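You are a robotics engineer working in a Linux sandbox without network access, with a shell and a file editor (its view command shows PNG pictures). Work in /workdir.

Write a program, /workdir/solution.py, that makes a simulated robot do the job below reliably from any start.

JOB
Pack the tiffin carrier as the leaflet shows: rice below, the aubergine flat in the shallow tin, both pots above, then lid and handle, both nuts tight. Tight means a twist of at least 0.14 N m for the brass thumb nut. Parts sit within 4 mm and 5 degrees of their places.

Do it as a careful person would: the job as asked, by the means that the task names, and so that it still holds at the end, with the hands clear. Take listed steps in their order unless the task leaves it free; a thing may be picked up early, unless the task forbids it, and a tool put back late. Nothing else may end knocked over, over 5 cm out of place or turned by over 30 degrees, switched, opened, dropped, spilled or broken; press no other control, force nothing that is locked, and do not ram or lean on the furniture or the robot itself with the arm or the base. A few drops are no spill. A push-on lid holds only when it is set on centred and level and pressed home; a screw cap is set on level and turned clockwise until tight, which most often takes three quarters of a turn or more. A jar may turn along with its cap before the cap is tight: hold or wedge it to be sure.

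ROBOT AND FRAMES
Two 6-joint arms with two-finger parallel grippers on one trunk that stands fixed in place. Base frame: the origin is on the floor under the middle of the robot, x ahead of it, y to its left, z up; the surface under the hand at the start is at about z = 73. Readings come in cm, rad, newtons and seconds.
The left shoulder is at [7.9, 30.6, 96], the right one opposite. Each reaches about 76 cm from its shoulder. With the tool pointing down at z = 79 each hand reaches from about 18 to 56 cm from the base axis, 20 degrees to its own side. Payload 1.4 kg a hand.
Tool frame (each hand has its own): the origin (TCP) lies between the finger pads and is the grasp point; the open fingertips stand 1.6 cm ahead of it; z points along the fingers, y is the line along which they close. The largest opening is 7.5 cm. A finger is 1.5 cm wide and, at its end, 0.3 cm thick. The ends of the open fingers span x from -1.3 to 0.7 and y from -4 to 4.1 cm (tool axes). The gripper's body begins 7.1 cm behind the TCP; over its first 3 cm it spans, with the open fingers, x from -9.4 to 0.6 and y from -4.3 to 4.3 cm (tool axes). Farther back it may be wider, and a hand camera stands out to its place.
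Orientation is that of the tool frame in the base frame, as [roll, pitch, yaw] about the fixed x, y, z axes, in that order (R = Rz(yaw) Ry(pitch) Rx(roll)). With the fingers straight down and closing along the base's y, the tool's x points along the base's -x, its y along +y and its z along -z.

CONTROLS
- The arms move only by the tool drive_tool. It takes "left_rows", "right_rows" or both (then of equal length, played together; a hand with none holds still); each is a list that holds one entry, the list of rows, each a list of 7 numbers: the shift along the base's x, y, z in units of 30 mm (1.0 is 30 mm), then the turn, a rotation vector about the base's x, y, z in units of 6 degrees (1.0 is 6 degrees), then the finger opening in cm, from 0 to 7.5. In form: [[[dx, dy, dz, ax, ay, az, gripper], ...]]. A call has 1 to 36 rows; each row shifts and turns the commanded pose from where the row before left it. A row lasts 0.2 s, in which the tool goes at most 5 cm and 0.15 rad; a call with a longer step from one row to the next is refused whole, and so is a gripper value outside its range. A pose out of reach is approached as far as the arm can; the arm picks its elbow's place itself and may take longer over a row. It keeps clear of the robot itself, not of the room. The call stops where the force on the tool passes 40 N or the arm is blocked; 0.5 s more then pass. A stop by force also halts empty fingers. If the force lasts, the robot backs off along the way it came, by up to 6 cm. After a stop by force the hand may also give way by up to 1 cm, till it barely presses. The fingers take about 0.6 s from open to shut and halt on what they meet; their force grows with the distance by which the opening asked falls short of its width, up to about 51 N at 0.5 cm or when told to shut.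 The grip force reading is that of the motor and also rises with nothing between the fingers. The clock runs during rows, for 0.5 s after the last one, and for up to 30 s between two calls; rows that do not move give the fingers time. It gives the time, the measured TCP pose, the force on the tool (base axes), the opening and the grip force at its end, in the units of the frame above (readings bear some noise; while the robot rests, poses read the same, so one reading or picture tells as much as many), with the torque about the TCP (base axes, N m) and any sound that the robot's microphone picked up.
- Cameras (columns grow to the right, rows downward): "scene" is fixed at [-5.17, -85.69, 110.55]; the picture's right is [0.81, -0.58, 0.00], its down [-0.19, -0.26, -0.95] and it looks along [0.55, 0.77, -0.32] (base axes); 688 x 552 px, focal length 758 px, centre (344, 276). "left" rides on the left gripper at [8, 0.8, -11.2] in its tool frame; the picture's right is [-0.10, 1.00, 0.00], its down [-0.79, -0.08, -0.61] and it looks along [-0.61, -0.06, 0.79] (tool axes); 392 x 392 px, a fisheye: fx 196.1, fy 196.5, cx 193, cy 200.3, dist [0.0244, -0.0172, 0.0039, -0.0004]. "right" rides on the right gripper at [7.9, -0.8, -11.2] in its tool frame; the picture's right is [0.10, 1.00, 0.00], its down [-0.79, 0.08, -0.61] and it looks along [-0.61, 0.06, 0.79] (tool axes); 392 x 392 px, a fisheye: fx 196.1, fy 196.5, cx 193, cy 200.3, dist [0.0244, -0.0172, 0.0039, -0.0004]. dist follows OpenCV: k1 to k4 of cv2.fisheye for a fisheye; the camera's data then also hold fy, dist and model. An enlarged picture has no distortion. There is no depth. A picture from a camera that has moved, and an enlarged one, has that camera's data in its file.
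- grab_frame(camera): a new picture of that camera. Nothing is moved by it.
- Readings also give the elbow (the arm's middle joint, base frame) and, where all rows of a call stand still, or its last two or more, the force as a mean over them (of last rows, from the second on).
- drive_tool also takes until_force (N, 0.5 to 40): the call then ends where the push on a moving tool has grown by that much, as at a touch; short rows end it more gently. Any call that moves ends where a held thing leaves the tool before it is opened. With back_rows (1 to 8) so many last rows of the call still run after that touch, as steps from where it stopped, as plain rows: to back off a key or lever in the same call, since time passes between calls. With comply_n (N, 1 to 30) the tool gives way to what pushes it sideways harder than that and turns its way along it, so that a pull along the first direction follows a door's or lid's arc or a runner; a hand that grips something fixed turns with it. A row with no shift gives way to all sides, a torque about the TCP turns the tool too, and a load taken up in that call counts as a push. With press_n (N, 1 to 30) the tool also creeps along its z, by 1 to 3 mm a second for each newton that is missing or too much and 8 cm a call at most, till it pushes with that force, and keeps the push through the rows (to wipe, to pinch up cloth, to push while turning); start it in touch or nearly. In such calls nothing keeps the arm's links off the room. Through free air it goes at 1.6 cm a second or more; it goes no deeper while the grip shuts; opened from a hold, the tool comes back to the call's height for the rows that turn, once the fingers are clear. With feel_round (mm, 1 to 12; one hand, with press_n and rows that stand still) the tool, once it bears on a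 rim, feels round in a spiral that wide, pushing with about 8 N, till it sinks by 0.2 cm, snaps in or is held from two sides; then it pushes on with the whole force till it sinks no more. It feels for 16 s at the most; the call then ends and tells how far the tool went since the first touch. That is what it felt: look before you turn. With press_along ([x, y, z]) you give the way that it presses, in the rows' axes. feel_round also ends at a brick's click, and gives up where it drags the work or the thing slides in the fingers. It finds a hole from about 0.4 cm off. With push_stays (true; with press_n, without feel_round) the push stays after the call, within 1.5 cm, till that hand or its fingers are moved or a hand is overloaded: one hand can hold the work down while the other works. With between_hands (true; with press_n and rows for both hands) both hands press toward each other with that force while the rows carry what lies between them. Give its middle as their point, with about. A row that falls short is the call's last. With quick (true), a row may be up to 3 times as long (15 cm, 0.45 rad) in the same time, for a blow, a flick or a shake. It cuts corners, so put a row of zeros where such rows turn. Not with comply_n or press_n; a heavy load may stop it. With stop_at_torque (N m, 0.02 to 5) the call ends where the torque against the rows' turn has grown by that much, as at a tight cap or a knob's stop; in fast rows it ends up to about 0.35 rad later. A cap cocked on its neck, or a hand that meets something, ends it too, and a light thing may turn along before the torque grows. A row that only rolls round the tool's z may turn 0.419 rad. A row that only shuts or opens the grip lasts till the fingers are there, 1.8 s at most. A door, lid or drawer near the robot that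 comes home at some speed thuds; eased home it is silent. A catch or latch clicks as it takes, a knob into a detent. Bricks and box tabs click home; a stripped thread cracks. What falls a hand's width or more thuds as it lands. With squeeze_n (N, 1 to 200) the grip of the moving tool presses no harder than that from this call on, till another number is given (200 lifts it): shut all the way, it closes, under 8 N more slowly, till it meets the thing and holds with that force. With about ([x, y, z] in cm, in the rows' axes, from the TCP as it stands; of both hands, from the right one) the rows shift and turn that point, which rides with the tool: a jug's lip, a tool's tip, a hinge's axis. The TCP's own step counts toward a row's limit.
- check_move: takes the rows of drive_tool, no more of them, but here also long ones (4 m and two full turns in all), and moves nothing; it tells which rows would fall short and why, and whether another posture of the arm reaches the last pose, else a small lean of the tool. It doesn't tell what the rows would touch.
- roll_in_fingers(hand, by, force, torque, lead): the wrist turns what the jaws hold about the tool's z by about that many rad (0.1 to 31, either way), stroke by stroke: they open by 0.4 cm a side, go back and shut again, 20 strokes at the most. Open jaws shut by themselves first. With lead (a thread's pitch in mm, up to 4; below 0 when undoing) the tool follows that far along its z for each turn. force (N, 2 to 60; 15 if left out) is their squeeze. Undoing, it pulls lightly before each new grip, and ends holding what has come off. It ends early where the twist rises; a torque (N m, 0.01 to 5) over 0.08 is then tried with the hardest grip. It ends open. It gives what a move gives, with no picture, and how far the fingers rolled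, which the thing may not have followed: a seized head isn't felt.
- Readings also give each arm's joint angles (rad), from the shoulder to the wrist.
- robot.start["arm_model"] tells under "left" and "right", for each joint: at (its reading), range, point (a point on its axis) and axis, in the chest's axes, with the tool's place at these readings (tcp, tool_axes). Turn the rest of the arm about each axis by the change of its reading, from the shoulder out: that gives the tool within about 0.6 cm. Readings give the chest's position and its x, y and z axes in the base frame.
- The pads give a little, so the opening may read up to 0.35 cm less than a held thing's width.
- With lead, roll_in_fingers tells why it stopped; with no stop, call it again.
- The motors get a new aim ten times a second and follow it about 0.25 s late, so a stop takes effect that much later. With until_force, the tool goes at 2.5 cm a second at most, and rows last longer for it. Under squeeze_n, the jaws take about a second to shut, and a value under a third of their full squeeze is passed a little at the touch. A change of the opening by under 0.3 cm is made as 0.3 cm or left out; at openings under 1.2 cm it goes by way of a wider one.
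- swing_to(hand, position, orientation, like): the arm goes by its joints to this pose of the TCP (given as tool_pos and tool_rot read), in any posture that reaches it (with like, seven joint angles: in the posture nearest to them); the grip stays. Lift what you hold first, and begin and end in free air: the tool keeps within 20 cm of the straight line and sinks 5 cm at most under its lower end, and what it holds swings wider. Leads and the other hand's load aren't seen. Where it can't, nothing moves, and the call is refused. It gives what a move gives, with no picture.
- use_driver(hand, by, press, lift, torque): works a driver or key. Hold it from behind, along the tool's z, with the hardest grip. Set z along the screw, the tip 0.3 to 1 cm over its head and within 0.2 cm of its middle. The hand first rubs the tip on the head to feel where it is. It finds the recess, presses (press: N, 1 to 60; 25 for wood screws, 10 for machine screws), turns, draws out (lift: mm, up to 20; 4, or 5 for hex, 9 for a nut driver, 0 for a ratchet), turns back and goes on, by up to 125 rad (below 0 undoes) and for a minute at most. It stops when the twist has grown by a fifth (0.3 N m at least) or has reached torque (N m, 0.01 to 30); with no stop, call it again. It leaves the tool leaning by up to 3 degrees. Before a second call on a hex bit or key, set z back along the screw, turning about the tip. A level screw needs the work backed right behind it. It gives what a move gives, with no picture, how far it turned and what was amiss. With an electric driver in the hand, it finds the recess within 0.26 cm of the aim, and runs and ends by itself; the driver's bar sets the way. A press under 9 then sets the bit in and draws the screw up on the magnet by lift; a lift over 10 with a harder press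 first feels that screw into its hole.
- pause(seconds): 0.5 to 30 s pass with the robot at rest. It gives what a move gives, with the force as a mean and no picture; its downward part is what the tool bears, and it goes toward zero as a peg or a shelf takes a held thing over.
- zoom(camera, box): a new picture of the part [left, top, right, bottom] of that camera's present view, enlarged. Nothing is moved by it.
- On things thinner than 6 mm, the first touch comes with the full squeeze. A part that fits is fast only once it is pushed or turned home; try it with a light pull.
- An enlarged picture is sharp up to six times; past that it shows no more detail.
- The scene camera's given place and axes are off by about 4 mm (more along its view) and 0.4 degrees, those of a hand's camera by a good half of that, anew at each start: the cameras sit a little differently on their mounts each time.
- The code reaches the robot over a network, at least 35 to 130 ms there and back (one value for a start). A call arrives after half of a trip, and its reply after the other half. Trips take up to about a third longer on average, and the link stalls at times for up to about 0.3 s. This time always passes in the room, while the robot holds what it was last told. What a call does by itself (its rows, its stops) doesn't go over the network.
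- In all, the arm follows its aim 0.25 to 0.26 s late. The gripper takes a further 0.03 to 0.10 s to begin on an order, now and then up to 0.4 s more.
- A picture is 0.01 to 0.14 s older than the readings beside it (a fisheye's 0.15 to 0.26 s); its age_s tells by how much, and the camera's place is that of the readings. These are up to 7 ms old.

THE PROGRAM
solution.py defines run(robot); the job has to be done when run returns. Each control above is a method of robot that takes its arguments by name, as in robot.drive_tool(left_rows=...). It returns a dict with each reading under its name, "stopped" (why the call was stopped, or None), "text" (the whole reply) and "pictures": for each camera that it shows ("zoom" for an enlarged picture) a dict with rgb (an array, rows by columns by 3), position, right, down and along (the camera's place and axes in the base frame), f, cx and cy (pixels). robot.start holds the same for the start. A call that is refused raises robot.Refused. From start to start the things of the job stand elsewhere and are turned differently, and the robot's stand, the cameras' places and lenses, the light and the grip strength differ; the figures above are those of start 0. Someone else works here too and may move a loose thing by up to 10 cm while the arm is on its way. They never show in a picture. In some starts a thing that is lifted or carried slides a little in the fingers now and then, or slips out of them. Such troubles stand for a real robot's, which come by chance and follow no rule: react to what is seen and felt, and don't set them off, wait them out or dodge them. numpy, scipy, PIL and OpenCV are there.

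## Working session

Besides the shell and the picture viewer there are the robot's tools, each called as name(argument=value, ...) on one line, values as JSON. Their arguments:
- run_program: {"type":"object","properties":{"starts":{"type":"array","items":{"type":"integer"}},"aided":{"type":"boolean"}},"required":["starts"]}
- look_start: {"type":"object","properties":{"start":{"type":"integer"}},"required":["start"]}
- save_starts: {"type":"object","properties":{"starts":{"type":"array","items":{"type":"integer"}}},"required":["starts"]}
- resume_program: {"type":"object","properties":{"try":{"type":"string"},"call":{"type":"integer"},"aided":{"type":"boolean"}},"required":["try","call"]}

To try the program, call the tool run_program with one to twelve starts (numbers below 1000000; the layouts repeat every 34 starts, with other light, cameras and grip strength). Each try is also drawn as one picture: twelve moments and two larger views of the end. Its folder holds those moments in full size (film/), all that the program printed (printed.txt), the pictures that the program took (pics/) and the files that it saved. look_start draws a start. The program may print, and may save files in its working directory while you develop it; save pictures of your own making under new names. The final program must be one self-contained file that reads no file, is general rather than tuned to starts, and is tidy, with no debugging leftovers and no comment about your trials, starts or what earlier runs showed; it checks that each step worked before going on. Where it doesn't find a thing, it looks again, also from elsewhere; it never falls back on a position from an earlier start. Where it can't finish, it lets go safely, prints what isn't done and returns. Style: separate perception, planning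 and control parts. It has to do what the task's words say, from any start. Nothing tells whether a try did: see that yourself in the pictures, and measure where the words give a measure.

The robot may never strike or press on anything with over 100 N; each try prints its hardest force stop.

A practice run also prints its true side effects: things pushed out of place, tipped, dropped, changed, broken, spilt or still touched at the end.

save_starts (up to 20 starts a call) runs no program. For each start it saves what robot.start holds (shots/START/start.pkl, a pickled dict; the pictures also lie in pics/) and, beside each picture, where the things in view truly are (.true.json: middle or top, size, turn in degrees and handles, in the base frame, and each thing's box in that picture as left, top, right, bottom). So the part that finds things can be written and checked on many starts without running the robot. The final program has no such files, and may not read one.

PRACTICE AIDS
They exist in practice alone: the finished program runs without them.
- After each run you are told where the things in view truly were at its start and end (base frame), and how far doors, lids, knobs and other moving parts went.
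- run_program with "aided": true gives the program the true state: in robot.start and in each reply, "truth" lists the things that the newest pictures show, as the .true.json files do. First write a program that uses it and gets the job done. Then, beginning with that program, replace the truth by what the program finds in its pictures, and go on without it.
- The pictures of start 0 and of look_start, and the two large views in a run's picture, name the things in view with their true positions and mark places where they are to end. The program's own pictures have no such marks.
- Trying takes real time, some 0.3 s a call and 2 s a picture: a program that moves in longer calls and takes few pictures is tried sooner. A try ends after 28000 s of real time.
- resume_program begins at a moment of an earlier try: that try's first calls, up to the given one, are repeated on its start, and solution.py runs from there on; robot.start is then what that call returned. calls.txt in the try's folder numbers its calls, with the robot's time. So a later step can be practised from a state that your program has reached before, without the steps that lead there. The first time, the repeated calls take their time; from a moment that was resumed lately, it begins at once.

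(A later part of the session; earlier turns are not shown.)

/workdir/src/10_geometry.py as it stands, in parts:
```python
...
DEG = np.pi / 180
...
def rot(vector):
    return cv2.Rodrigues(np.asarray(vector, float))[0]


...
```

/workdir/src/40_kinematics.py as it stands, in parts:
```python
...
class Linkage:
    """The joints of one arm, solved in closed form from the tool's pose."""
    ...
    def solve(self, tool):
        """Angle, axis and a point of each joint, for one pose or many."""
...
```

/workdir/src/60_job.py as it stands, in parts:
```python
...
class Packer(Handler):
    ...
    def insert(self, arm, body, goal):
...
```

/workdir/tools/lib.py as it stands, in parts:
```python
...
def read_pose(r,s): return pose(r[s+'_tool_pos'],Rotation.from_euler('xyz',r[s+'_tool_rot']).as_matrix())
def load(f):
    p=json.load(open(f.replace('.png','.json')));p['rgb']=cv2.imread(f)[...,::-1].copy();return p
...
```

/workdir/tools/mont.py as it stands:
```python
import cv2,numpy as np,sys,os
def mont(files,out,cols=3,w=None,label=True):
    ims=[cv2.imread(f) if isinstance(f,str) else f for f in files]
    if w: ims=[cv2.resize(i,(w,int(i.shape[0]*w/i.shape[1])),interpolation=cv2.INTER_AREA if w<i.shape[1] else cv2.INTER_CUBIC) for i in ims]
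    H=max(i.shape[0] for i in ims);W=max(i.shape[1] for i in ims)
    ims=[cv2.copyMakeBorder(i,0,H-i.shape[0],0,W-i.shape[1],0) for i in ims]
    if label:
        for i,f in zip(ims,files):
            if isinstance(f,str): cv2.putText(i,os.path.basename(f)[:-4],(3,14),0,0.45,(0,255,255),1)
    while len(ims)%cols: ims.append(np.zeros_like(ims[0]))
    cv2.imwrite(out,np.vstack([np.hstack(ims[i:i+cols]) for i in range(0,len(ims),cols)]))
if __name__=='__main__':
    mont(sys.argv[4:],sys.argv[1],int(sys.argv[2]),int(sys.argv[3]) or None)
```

```bash
cd /workdir; cat > tools/lg <<'E'
#!/bin/bash
# lg RUN START [from-call to-call] [P=1 keeps picture lines]
f=/workdir/runs/$(printf %03d $((10#$1)))_start$2/log.txt
awk -v a=${3:-0} -v b=${4:-99999} '/^\[c/{split($1,x,"c");c=x[2]+0} c>=a&&c<=b' $f | { if [ -z "$P" ]; then grep -v '^ *p[0-9]'; else cat; fi; } | sed -E 's/ t[0-9]+ w[0-9]+ u[0-9]+\]/]/; s/ sd\[[^]]*\]//; s/  */ /g; s/\[ /[/g; s/ \]/]/g; s/([ [-])0\./\1./g; s/aubergine //' | cut -c1-${W:-200} | awk '{printf (/^\[/?"\n":";") "%s",$0}'; echo
E
chmod +x tools/lg; tools/lg 8 12 176; tools/lg 8 0 50
```

```text
[c179 p100] obs shallow rel [-.03 -.06 5.27] ax[-.4 -.] y0.0 TRUE [-.1 -.1 5.3] t0 y0.0 F[33.6, 1.2, 82.8] -93.0 0
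[c179 p100] DONE shallow tin
[c179 p100] STEP pack ['round']
[c179 p100] PICK round left [50.6 37.9 76.2] hd15 ln11 room0.78; went left [50.6 37.9 80.7] hd15 ln11 room0.72 off [.66 .01]; settle(0.5) .28
[c183 p102] confirm round [50.7 37.8 75.1] t0 err[-.1 .6 -.5] T0; settle(0.5) 1.23 .34
[c186 p104] confirm round [50.8 37.9 75.1] t0 err[-. .7 -.5] T0; settle(0.15) .46 .13; settle(0.08) .06; grip left .0 -> 4.83 4.3
[c190 p104] INSERT round left [30.2 1.5 81.9] hd-2 ln10 room0.83; went left [30.3 1.5 94.8] hd-2 ln10 room0.36 off [.45 .01]
[c194 p107] obs round rel [-.1 3.58 18.94] ax[-.6 -4.7] y74.7 TRUE [-.1 3.58 19.05] t4 y4.0 F[33.6, 1.2, 82.8] -93.0 0; settle(0.2) .60 .26 .29 .03; settle(0.15) 3.55 .37 .12
[c202 p110] obs round rel [.06 3.29 9.12] ax[-.8 -.3] y75.3 TRUE [.04 3.31 9.25] t1 y5.0 F[33.6, 1.2, 82.8] -93.0 0; settle(0.07) .23 .21 .21 .17 .08 .29 .11 .06
[c213 p113] obs round rel [.02 3.24 6.66] ax[-.6 .1] y74.9 TRUE [.05 3.3 6.85] t1 y4.0 F[33.6, 1.2, 82.8] -93.0 0; settle(0.12) .32 .11
[c215 p113] release round rel [.14 2.99 5.44] ax[-.2 .2] y75.3 
[c220 p116] obs round rel [-.11 3.14 5.64] ax[-.7 1.5] y75.4 TRUE [-.14 3.07 5.65] t0 y3.0 F[33.6, 1.2, 82.8] -93.0 0
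[c220 p116] DONE round
[c220 p116] STEP pack ['round']
[c220 p116] PICK round left [34.2 42.6 76.] hd64 ln-16 room0.84; went left [34.2 42.6 80.5] hd64 ln-16 room0.71 off [.54 .02]; settle(0.5) .53 .16
[c225 p118] confirm round [34.4 42.1 75.1] t31 err[-.3 .2 -.1] T29; settle(0.5) .86 .15
[c228 p120] confirm round [34.4 42.1 75.1] t32 err[-.3 .2 -.1] T29; settle(0.15) .28 .18 .13; settle(0.08) .05; grip left .0 -> 4.86 3.5
[c233 p120] INSERT round left [35.7 4.4 81.7] hd-122 ln11 room0.61; went left [35.7 4.4 94.6] hd-122 ln11 room0.23 off [.52 .03]
[c238 p123] obs round rel [3.11 -1.61 18.78] ax[-3. -.1] y-89.2 TRUE [3.06 -1.79 18.96] t1 y-82.0 F[33.6, 1.2, 82.8] -93.0 0; settle(0.2) .50 .06; settle(0.15) 3.50 .08
[c243 p126] obs round rel [2.55 -1.32 9.32] ax[.1 -.] y89.8 TRUE [2.64 -1.59 9.56] t3 y-83.0 F[33.6, 1.2, 82.8] -93.0 0; settle(0.07) .40 .08 .05
[c249 p129] obs round rel [2.71 -1.62 6.36] ax[-.4 -.3] y90.0 TRUE [2.77 -1.87 6.66] t3 y-83.0 F[33.6, 1.2, 82.8] -93.0 0; settle(0.12) .20 .13 .13 .07
[c253 p129] release round rel [2.69 -1.67 5.68] ax[.3 .2] y89.9 
[c258 p132] obs round rel [2.67 -2.11 5.81] ax[-2.1 -.2] y89.9 TRUE [2.51 -2.19 5.66] t0 y-83.0 F[33.6, 1.2, 82.8] -93.0 0
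[c258 p132] SETBACK the round does not sit right
[c258 p132] PICK round left [35.9 3.9 81.9] hd-33 ln-1 room0.50; went left [35.9 3.9 86.4] hd-33 ln-1 room0.36 off [.58 .01]; settle(0.5) .28
[c262 p134] confirm round [36. 3.9 80.9] t2 err[.1 .3 .2] T0; settle(0.5) 1.24 .37
[c265 p136] confirm round [35.9 3.9 80.8] t2 err[. .3 .1] T0; settle(0.15) .42 .12; settle(0.08) .21 .15 .14 .31
[c270 p136] SETBACK the fingers did not get round the round
[c270 p136] PICK round left [35.8 3.9 81.9] hd-33 ln-1 room0.51; went left [35.8 3.9 86.4] hd-33 ln-1 room0.37 off [.14 .]; settle(0.5) .11
[c273 p138] confirm round [36. 3.8 80.8] t2 err[.1 .2 .1] T0; settle(0.5) .97 .18
[c276 p140] confirm round [36. 3.8 80.8] t2 err[.1 .2 .1] T0; settle(0.15) .35 .04; settle(0.08) .07; grip left .0 -> 5.02 6.0
[c280 p140] INSERT round left [35.8 4. 81.7] hd-138 ln-0 room0.42; went left [35.8 4. 94.6] hd-138 ln-0 room0.24 off [.39 .02]
[c287 p146] obs round rel [2.97 -2.58 19.36] ax[15.9 -9.9] y-13.7 TRUE [2.1 -1.67 12.5] t13 y61.0 F[33.2, .5, 82.8] -113.0 0; settle(0.2) 1.41 .24 .14; settle(0.15) 3.53 .42 .32 .33 .18 .12
[c300 p152] SETBACK the round has left the fingers
[c300 p152] SETBACK the round has left the fingers; went left [28. 29. 99.5] hd-60 ln32 room0.33 off [1.13 .05]
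[c305 p155] discover left | missing ['platter', 'frame', 'round']
[c305 p155] END

[c56 p39] discover right | missing ['platter', 'nut', 'nut']; went right [46. -46. 99.5] hd0 ln32 room0.74 off [.31 .03]
[c59 p41] discover right | missing ['platter', 'nut', 'nut']; went right [27. -30. 100.] hd-0 ln-0 room0.18 off [.44 .03]; went left [22. 10. 99.5] hd-30 ln32 room0.63 off [.49 .02]
[c64 p44] discover left | missing ['platter', 'nut', 'nut']; went left [27. 30. 100.] hd0 ln-0 room0.12 off [.36 .03]; went right [28. -22. 99.5] hd30 ln15 room0.42 off [.34 .02]
[c73 p51] discover right nut [25.1 -23.6 74.9] t0 err[.4 .1 -.1] T0; nut [25.7 -35.6 74.9] t0 err[.3 -.1 -.1] T0 | missing ['platter']
[c73 p51] SITE (array([37.38, -11.48]), 0) []
[c73 p51] STEP move_frame []
[c73 p51] PICK frame right [46.5 -14.8 89.1] hd50 ln11 room0.59; went left [34. 29. 99.5] hd90 ln-15 room0.14 off [.35 .02]; went right [46.5 -14.8 93.6] hd50 ln11 room0.42 off [.41 .03]; settle(0.5) .40
[c79 p54] confirm frame [46.9 -7.1 82.9] t0 err[.6 -.1 .1] T0; settle(0.5) .50 .08
[c82 p56] confirm frame [46.9 -7.1 82.9] t0 err[.6 -.1 .1] T0; settle(0.15) .16 .27 .09; settle(0.08) .15 .06; grip right .0 -> .56 50.8
[c88 p56] SET DOWN frame [37.38 -11.48 74.15]; went right [29.6 -11.2 90.8] hd-40 ln11 room0.56 off [.48 .02]
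[c95 p62] obs frame [36.7 -9.7 84.2] t11 err[1.1 -.3 .4] T8; settle(0.25) 1.01 1.21 1.05 .98 .95 .90 .81 .72
[c103 p62] STOPPED drive_tool stopped in row 4 (right hand): the force on the tool passed its limit at 40 N (the readings are from after the stop); the commanded pose is now the measured one
[c103 p62] SETBACK stopped in row 4 (right hand): the force on the tool passed its limit at 40 N (the readings are from after the stop); the commanded pose is now the measured one
[c109 p68] obs frame [35.6 -9.7 83.] t0 err[.7 -.2 .2] T0
[c109 p68] SET DOWN frame [36.1 -7.61 74.13]; went right [35.9 -15.1 90.] hd33 ln21 room0.94 off [1.26 .05]
[c116 p74] obs frame [38.5 -9.8 83.6] t4 err[.7 -.2 .2] T4; settle(0.25) 1.68 .18
[c118 p74] release frame [35.2 -7.6 82.9] t2 err[-2.6 2. -.5] T4
[c124 p78] discover right frame [37.4 -7.8 82.8] t0 err[.7 . -.] T0 | missing ['platter']
[c125 p79] confirm frame [37.4 -7.8 82.8] t0 err[.7 -. -.] T0
[c125 p79] PICK frame right [35.2 -15.4 89.] hd74 ln11 room0.72; went right [35.2 -15.4 93.5] hd74 ln11 room0.54 off [.24 .01]; settle(0.5) .24
[c129 p81] confirm frame [37.5 -7.8 82.8] t0 err[.8 -. -.] T0; settle(0.5) .17
[c131 p83] confirm frame [37.5 -7.8 82.8] t0 err[.8 -. .] T0; settle(0.15) .23 .09; settle(0.08) .15 .08; grip right .0 -> .56 51.0
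[c136 p83] SET DOWN frame [37.38 -11.48 74.15]; went right [29.4 -11.5 90.8] hd-0 ln11 room0.67 off [.41 .02]
[c143 p89] SETBACK the frame has left the fingers; went right [34. -10. 99.5] hd30 ln32 room0.80 off [.3 .02]
[c151 p94] discover right frame [33.3 -6.6 82.7] t0 err[.8 .1 -.3] T2 | missing ['platter']
[c151 p94] PICK frame right [27.3 -11.7 89.] hd59 ln11 room0.79; went right [27.3 -11.7 93.5] hd59 ln11 room0.61 off [.52 .02]; settle(0.5) .52 .06
[c156 p96] confirm frame [33.3 -6.4 82.8] t1 err[.8 .3 -.2] T2; settle(0.5) .43
[c158 p98] confirm frame [33.2 -6.4 82.9] t1 err[.7 .3 -.1] T2; settle(0.15) .44 .09; settle(0.08) .25 .09 .07; grip right .0 -> .53 51.2
[c164 p98] SET DOWN frame [37.38 -11.48 74.15]; went right [29.6 -11.6 90.9] hd20 ln11 room0.70 off [1.57 .06]
[c171 p104] SETBACK the frame has left the fingers
[c171 p104] SETBACK the frame has left the fingers; went right [22. -29. 99.5] hd30 ln32 room0.38 off [.89 .04]
[c180 p111] discover right lid [37.1 -34. 75.5] t0 err[.9 -. -.] T0 | missing ['platter', 'frame']
[c180 p111] END
```

```bash
cd /workdir; d=runs/008_start0/dbg; e=runs/008_start12/dbg; python3 tools/mont.py pics/m.jpg 4 400 $d/055.jpg $d/057.jpg $d/059.jpg $d/086.jpg $e/139.jpg $e/141.jpg $e/143.jpg $e/129.jpg; P=1 tools/lg 8 0 88 100; ls runs/008_start0/film
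```

```text
[c88 p56] SET DOWN frame [37.38 -11.48 74.15]; went right [29.6 -11.2 90.8] hd-40 ln11 room0.56 off [.48 .02]; p56 fram 74 ; p57 boar 85 fram! 26s11v77p66 bar 70 shal 75s11 rice 78 lid 78s13 roun 95 ; p58 fram! 28s15v82p68 ; p59 ; p60 boar 79 fram! 35s22v90p100 bar 71 shal 77 rice 77 lid 77 roun 94 ; p61 fram 58s23 
[c95 p62] obs frame [36.7 -9.7 84.2] t11 err[1.1 -.3 .4] T8; settle(0.25) 1.01 1.21 1.05 .98 .95 .90 .81 .72
00_0s.png
01_15s.png
02_33s.png
03_46s.png
04_61s.png
05_82s.png
06_96s.png
07_119s.png
08_132s.png
09_147s.png
10_176s.png
11_193s.png
```

View /workdir/pics/m.jpg

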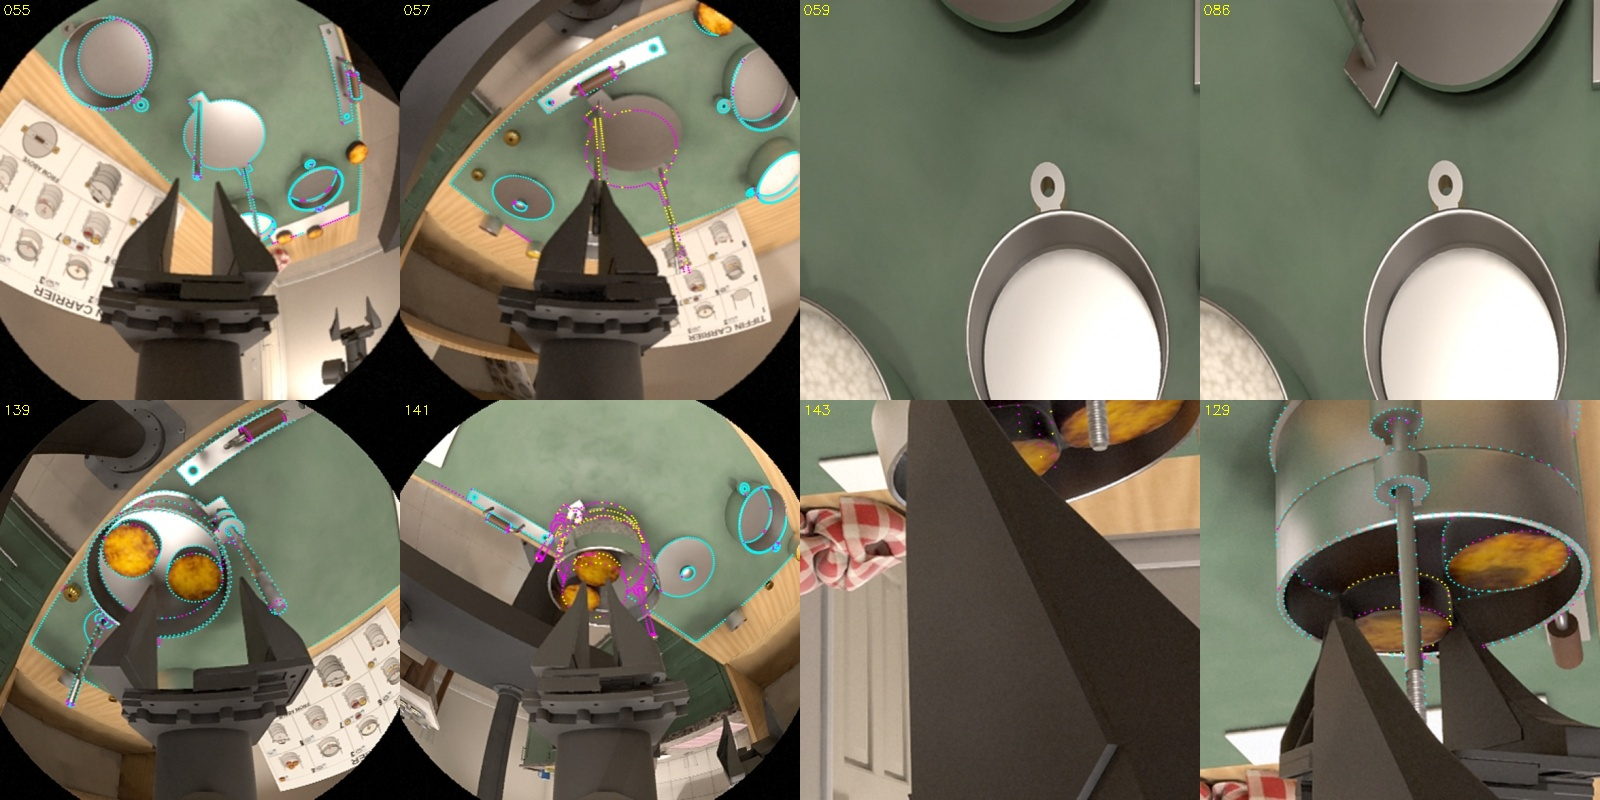

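```bash
cd /workdir; cat >> tools/lib.py <<'E'
def calls(run,start):
    f=open(f'/workdir/runs/{int(run):03d}_start{start}/calls.pkl','rb');st=pickle.load(f);out=[]
    for _ in range(100000):
        try:out.append(pickle.load(f))
        except Exception:break
    return st,out
def picture(c):
    p=dict(list(c[2]['pictures'].values())[0]);p['rgb']=cv2.imdecode(p['rgb'],1);return p
def commands(st,cs,side):
    "(call, commanded pose, reading, rows, reply)"
    T=read_pose(st,side);out=[]
    for i,(n,k,r) in enumerate(cs):
        if side+'_rows' in k:
            rows=np.array(k[side+'_rows'][0]);T=T.copy()
            for x in rows:T[:3,3]+=x[:3]*3;T[:3,:3]=rot(x[3:6]*6*DEG)@T[:3,:3]
            if r['stopped']:T=read_pose(r,side)
            out.append((i+1,T,read_pose(r,side),rows,r))
    return out
E
cat > /tmp/a.py <<'E'
import sys;sys.path.insert(0,'tools')
from lib import *
st,cs=calls(8,12);side='left';K=Linkage(st['arm_model'][side],st['chest position'])
print(cs[66][2]['text'][:900])
C=commands(st,cs,side);pq=pc=0;pT=pR=np.eye(4);pt=0
for i,T,R,rows,r in C:
    qc=K.solve(T)[0]/DEG;q=K.solve(R)[0]/DEG
    if 65<=i<=78 or 195<=i<=210:print(i,len(rows),f"{r['t']-pt:.1f}",'dc',(qc-pc).round(1),'dq',(q-pq).round(1),'e',(qc-q).round(1),(T-pT)[:3,3],(R-pR)[:3,3])
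    pq,pc,pT,pR,pt=q,qc,T,R,r['t']
E
python3 /tmp/a.py | sed -E 's/  */ /g; s/([ [-])0\./\1./g'
```

```text
t: 70.4
left_tool_pos: [51.24, 10.38, 88.65]
left_tool_rot: [3.084, .367, 2.555]
left_contact_force: [4.9, -2.7, .5]
left_wrist_torque: [.08, .02, -.01]
left_grip_width: 2.58
left_grip_force: .1
left_joint angles: [.422, .73, .0, 1.203, .838, 1.569, -.154]
left_elbow: [23.88, 21.99, 115.69]
right_tool_pos: [34.0, -29.07, 99.55]
right_tool_rot: [-3.108, .58, -2.126]
right_contact_force: [.0, 1.8, -1.2]
right_wrist_torque: [.02, .0, -.03]
right_grip_width: 7.49
right_grip_force: .1
right_joint angles: [-.136, -.169, .0, 1.943, 1.073, 1.063, -1.065]
right_elbow: [3.6, -29.7, 122.0]
left joints allow a turn about the tool's z of: [1.92, -2.269]
chest position: [-.01, -.01, 96.0]
chest axes: [[1.0, .0, .0], [.0, 1.0, .0], [.0, .0, 1.0]]
65 9 3.0 dc [ .2 .6 9.1 -9.6 .3 -.5] dq [ . 1. 8.1 -8.3 . -.2] e [-. .1 .3 -.5 . -.7] [ .11 .01 -4.44] [-.06 .05 -4.38]
66 2 1.0 dc [ .1 -.4 .9 -1.2 .2 -.4] dq [ .1 .1 .2 -.8 . -.6] e [-. -.4 1. -.9 .2 -.5] [ .15 -.06 -.02] [ .24 -.07 -.13]
67 2 .9 dc [-. -.5 .7 -.4 .2 .3] dq [ . -.6 1.9 -1.1 .1 .1] e [-.1 -.3 -.2 -.2 .3 -.3] [-.09 . .11] [-.28 .13 -.34]
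68 2 1.0 dc [-. .1 -1.2 .7 . .2] dq [-. .1 -1.6 .3 -. -. ] e [-.1 -.3 .2 .3 .3 -.1] [ .19 -.13 .45] [ .54 -.28 .69]
69 6 1.8 dc [ . -.2 -9.5 10.6 .1 .2] dq [-.1 -.7 -8.6 10.2 .1 .2] e [ .1 .2 -.7 .6 .3 -.1] [-.34 .18 4.26] [-.59 .12 4.19]
74 2 1.7 dc [ .3 .3 -.5 -.1 .3 .3] dq [ .3 . -.4 -.1 .2 -.1] e [ . .5 -.8 .6 .3 .3] [ .26 .08 -.01] [.26 .09 .2 ]
75 9 2.3 dc [-.1 .4 9.6 -9.8 -.1 .2] dq [-.2 .7 8.5 -8.6 -. -.1] e [ .1 .2 .3 -.6 .2 .5] [-.03 -.07 -4.56] [-.11 -.11 -4.31]
76 2 1.0 dc [ . -.2 1. -1.2 -.1 .3] dq [ .1 . 1.2 -1.2 -. .2] e [-. -. .2 -.6 .1 .6] [ .08 .05 -.28] [ .02 .12 -.54]
77 2 1.0 dc [-.1 -.2 -.1 -. -.1 . ] dq [ . -.1 .1 -.4 .1 .1] e [-.1 -.2 -.1 -.3 -. .5] [ .07 -.07 .26] [ .09 -.06 .05]
78 2 .9 dc [-.1 -.1 -.2 .4 -.2 -. ] dq [-.2 . -.4 .1 -.1 . ] e [ . -.3 .1 . -.1 .5] [-.02 -.01 .21] [ .11 -.19 .22]
195 5 2.2 dc [-.9 -3.2 6.5 -6.8 -3.1 -.8] dq [-1. -3.6 7.4 -7.3 -3.1 -.5] e [ . -.4 .3 -.6 -.4 -.6] [ .29 .08 -.8 ] [ .11 .2 -1. ]
196 2 1.0 dc [ .1 .4 -1. .5 .1 -.4] dq [ . .2 -1.1 .1 -. -.5] e [ .1 -.2 .5 -.2 -.3 -.5] [ .17 -.17 .17] [ .32 -.37 .37]
197 2 1.0 dc [.1 .2 .1 .4 .1 .1] dq [-. -.1 .4 .2 -. -.1] e [ .1 .1 .2 . -.2 -.3] [-.15 .2 -.2 ] [-.16 .19 -.13]
198 7 1.9 dc [ -.1 4.7 14. -18.4 .1 . ] dq [ . 4.3 14.4 -17.8 -. -.3] e [-. .5 -.1 -.5 -.1 .1] [-.11 -.05 -8.88] [-.21 .27 -8.79]
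199 2 1.0 dc [-.2 .3 -.2 -.6 .1 .3] dq [-.1 .6 -.2 -.5 .1 . ] e [-.1 .3 -.2 -.5 -. .4] [ .09 -.33 -.1 ] [ .07 -.25 -.26]
203 2 1.6 dc [ .3 -.1 1.3 -2. .5 .5] dq [ .1 .1 .7 -1.8 .1 .7] e [ .1 .1 .3 -.7 .3 .2] [ .12 -.04 -.42] [ .25 -.19 -.3 ]
204 2 .9 dc [ .1 -.1 .5 -.1 .4 -.3] dq [ . . .7 -.2 .2 -.1] e [ .1 -. .1 -.7 .5 . ] [-.17 .11 -.12] [-.27 .25 -.32]
205 2 1.0 dc [ .1 -.1 -.3 . .1 -.2] dq [ .1 -. . -.1 .4 -. ] e [ . -.1 -.2 -.6 .2 -.2] [ .1 -.14 .2 ] [-.01 -.05 .01]
206 2 .9 dc [-.1 -.1 -.3 .1 -.3 -.2] dq [-.1 -.1 -.1 -.2 -.1 -. ] e [ .1 -.1 -.3 -.3 -.1 -.3] [ .11 -.1 .18] [ .07 -.15 .13]
207 2 1.0 dc [ . . -.2 .3 -.2 -.2] dq [-.1 .1 -.4 . -.1 -.1] e [ .2 -.2 -.1 -.1 -.2 -.4] [.04 .05 .05] [ .11 -.21 .13]
208 2 1.0 dc [ .1 -.1 .3 .2 -.1 -.1] dq [ .2 -.1 .2 .1 -. -. ] e [ .1 -.2 -. .1 -.3 -.4] [-.08 .26 -.08] [ .01 .21 -.04]
209 2 1.0 dc [-.1 . . .2 -.1 -. ] dq [-. . .2 . -.1 . ] e [ . -.2 -.2 .2 -.3 -.5] [-.09 .05 -.04] [-.07 .1 -.08]
210 6 1.8 dc [-.1 2.3 2.5 -4.7 -. -.1] dq [-.2 2.1 1.9 -3.6 -.1 -.3] e [ .1 .1 .5 -.8 -.2 -.4] [-.06 -.06 -2.37] [-.12 -.09 -2.01]
```

```bash
cd /workdir; wc -l src/*.py; ls tools probes runs | head -100
```

```text
  233 src/10_geometry.py
  184 src/20_shapes.py
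  308 src/30_fit.py
  205 src/32_estimate.py
  195 src/34_eye.py
   55 src/40_kinematics.py
  122 src/42_grips.py
  263 src/44_plan.py
   72 src/50_arm.py
  183 src/52_handling.py
  137 src/60_job.py
   95 src/90_dev.py
 2052 total
probes:
nut1.py

runs:
003_start0
004_start0
005_start0
005_start16
005_start25
005_start4
006_start0
006_start16
006_start25
006_start4
007_start14
007_start17
007_start20
007_start8
008_start0
008_start1
008_start12
008_start26

tools:
build.sh
cal0.py
cal1.py
cal2.py
dry.py
ed.py
lg
lib.py
meas.py
mock.py
mont.py
smoke.py
summ.py
t1.py
t2.py
t3.py
t4.py
t5.py
t6.py
tune.py
```

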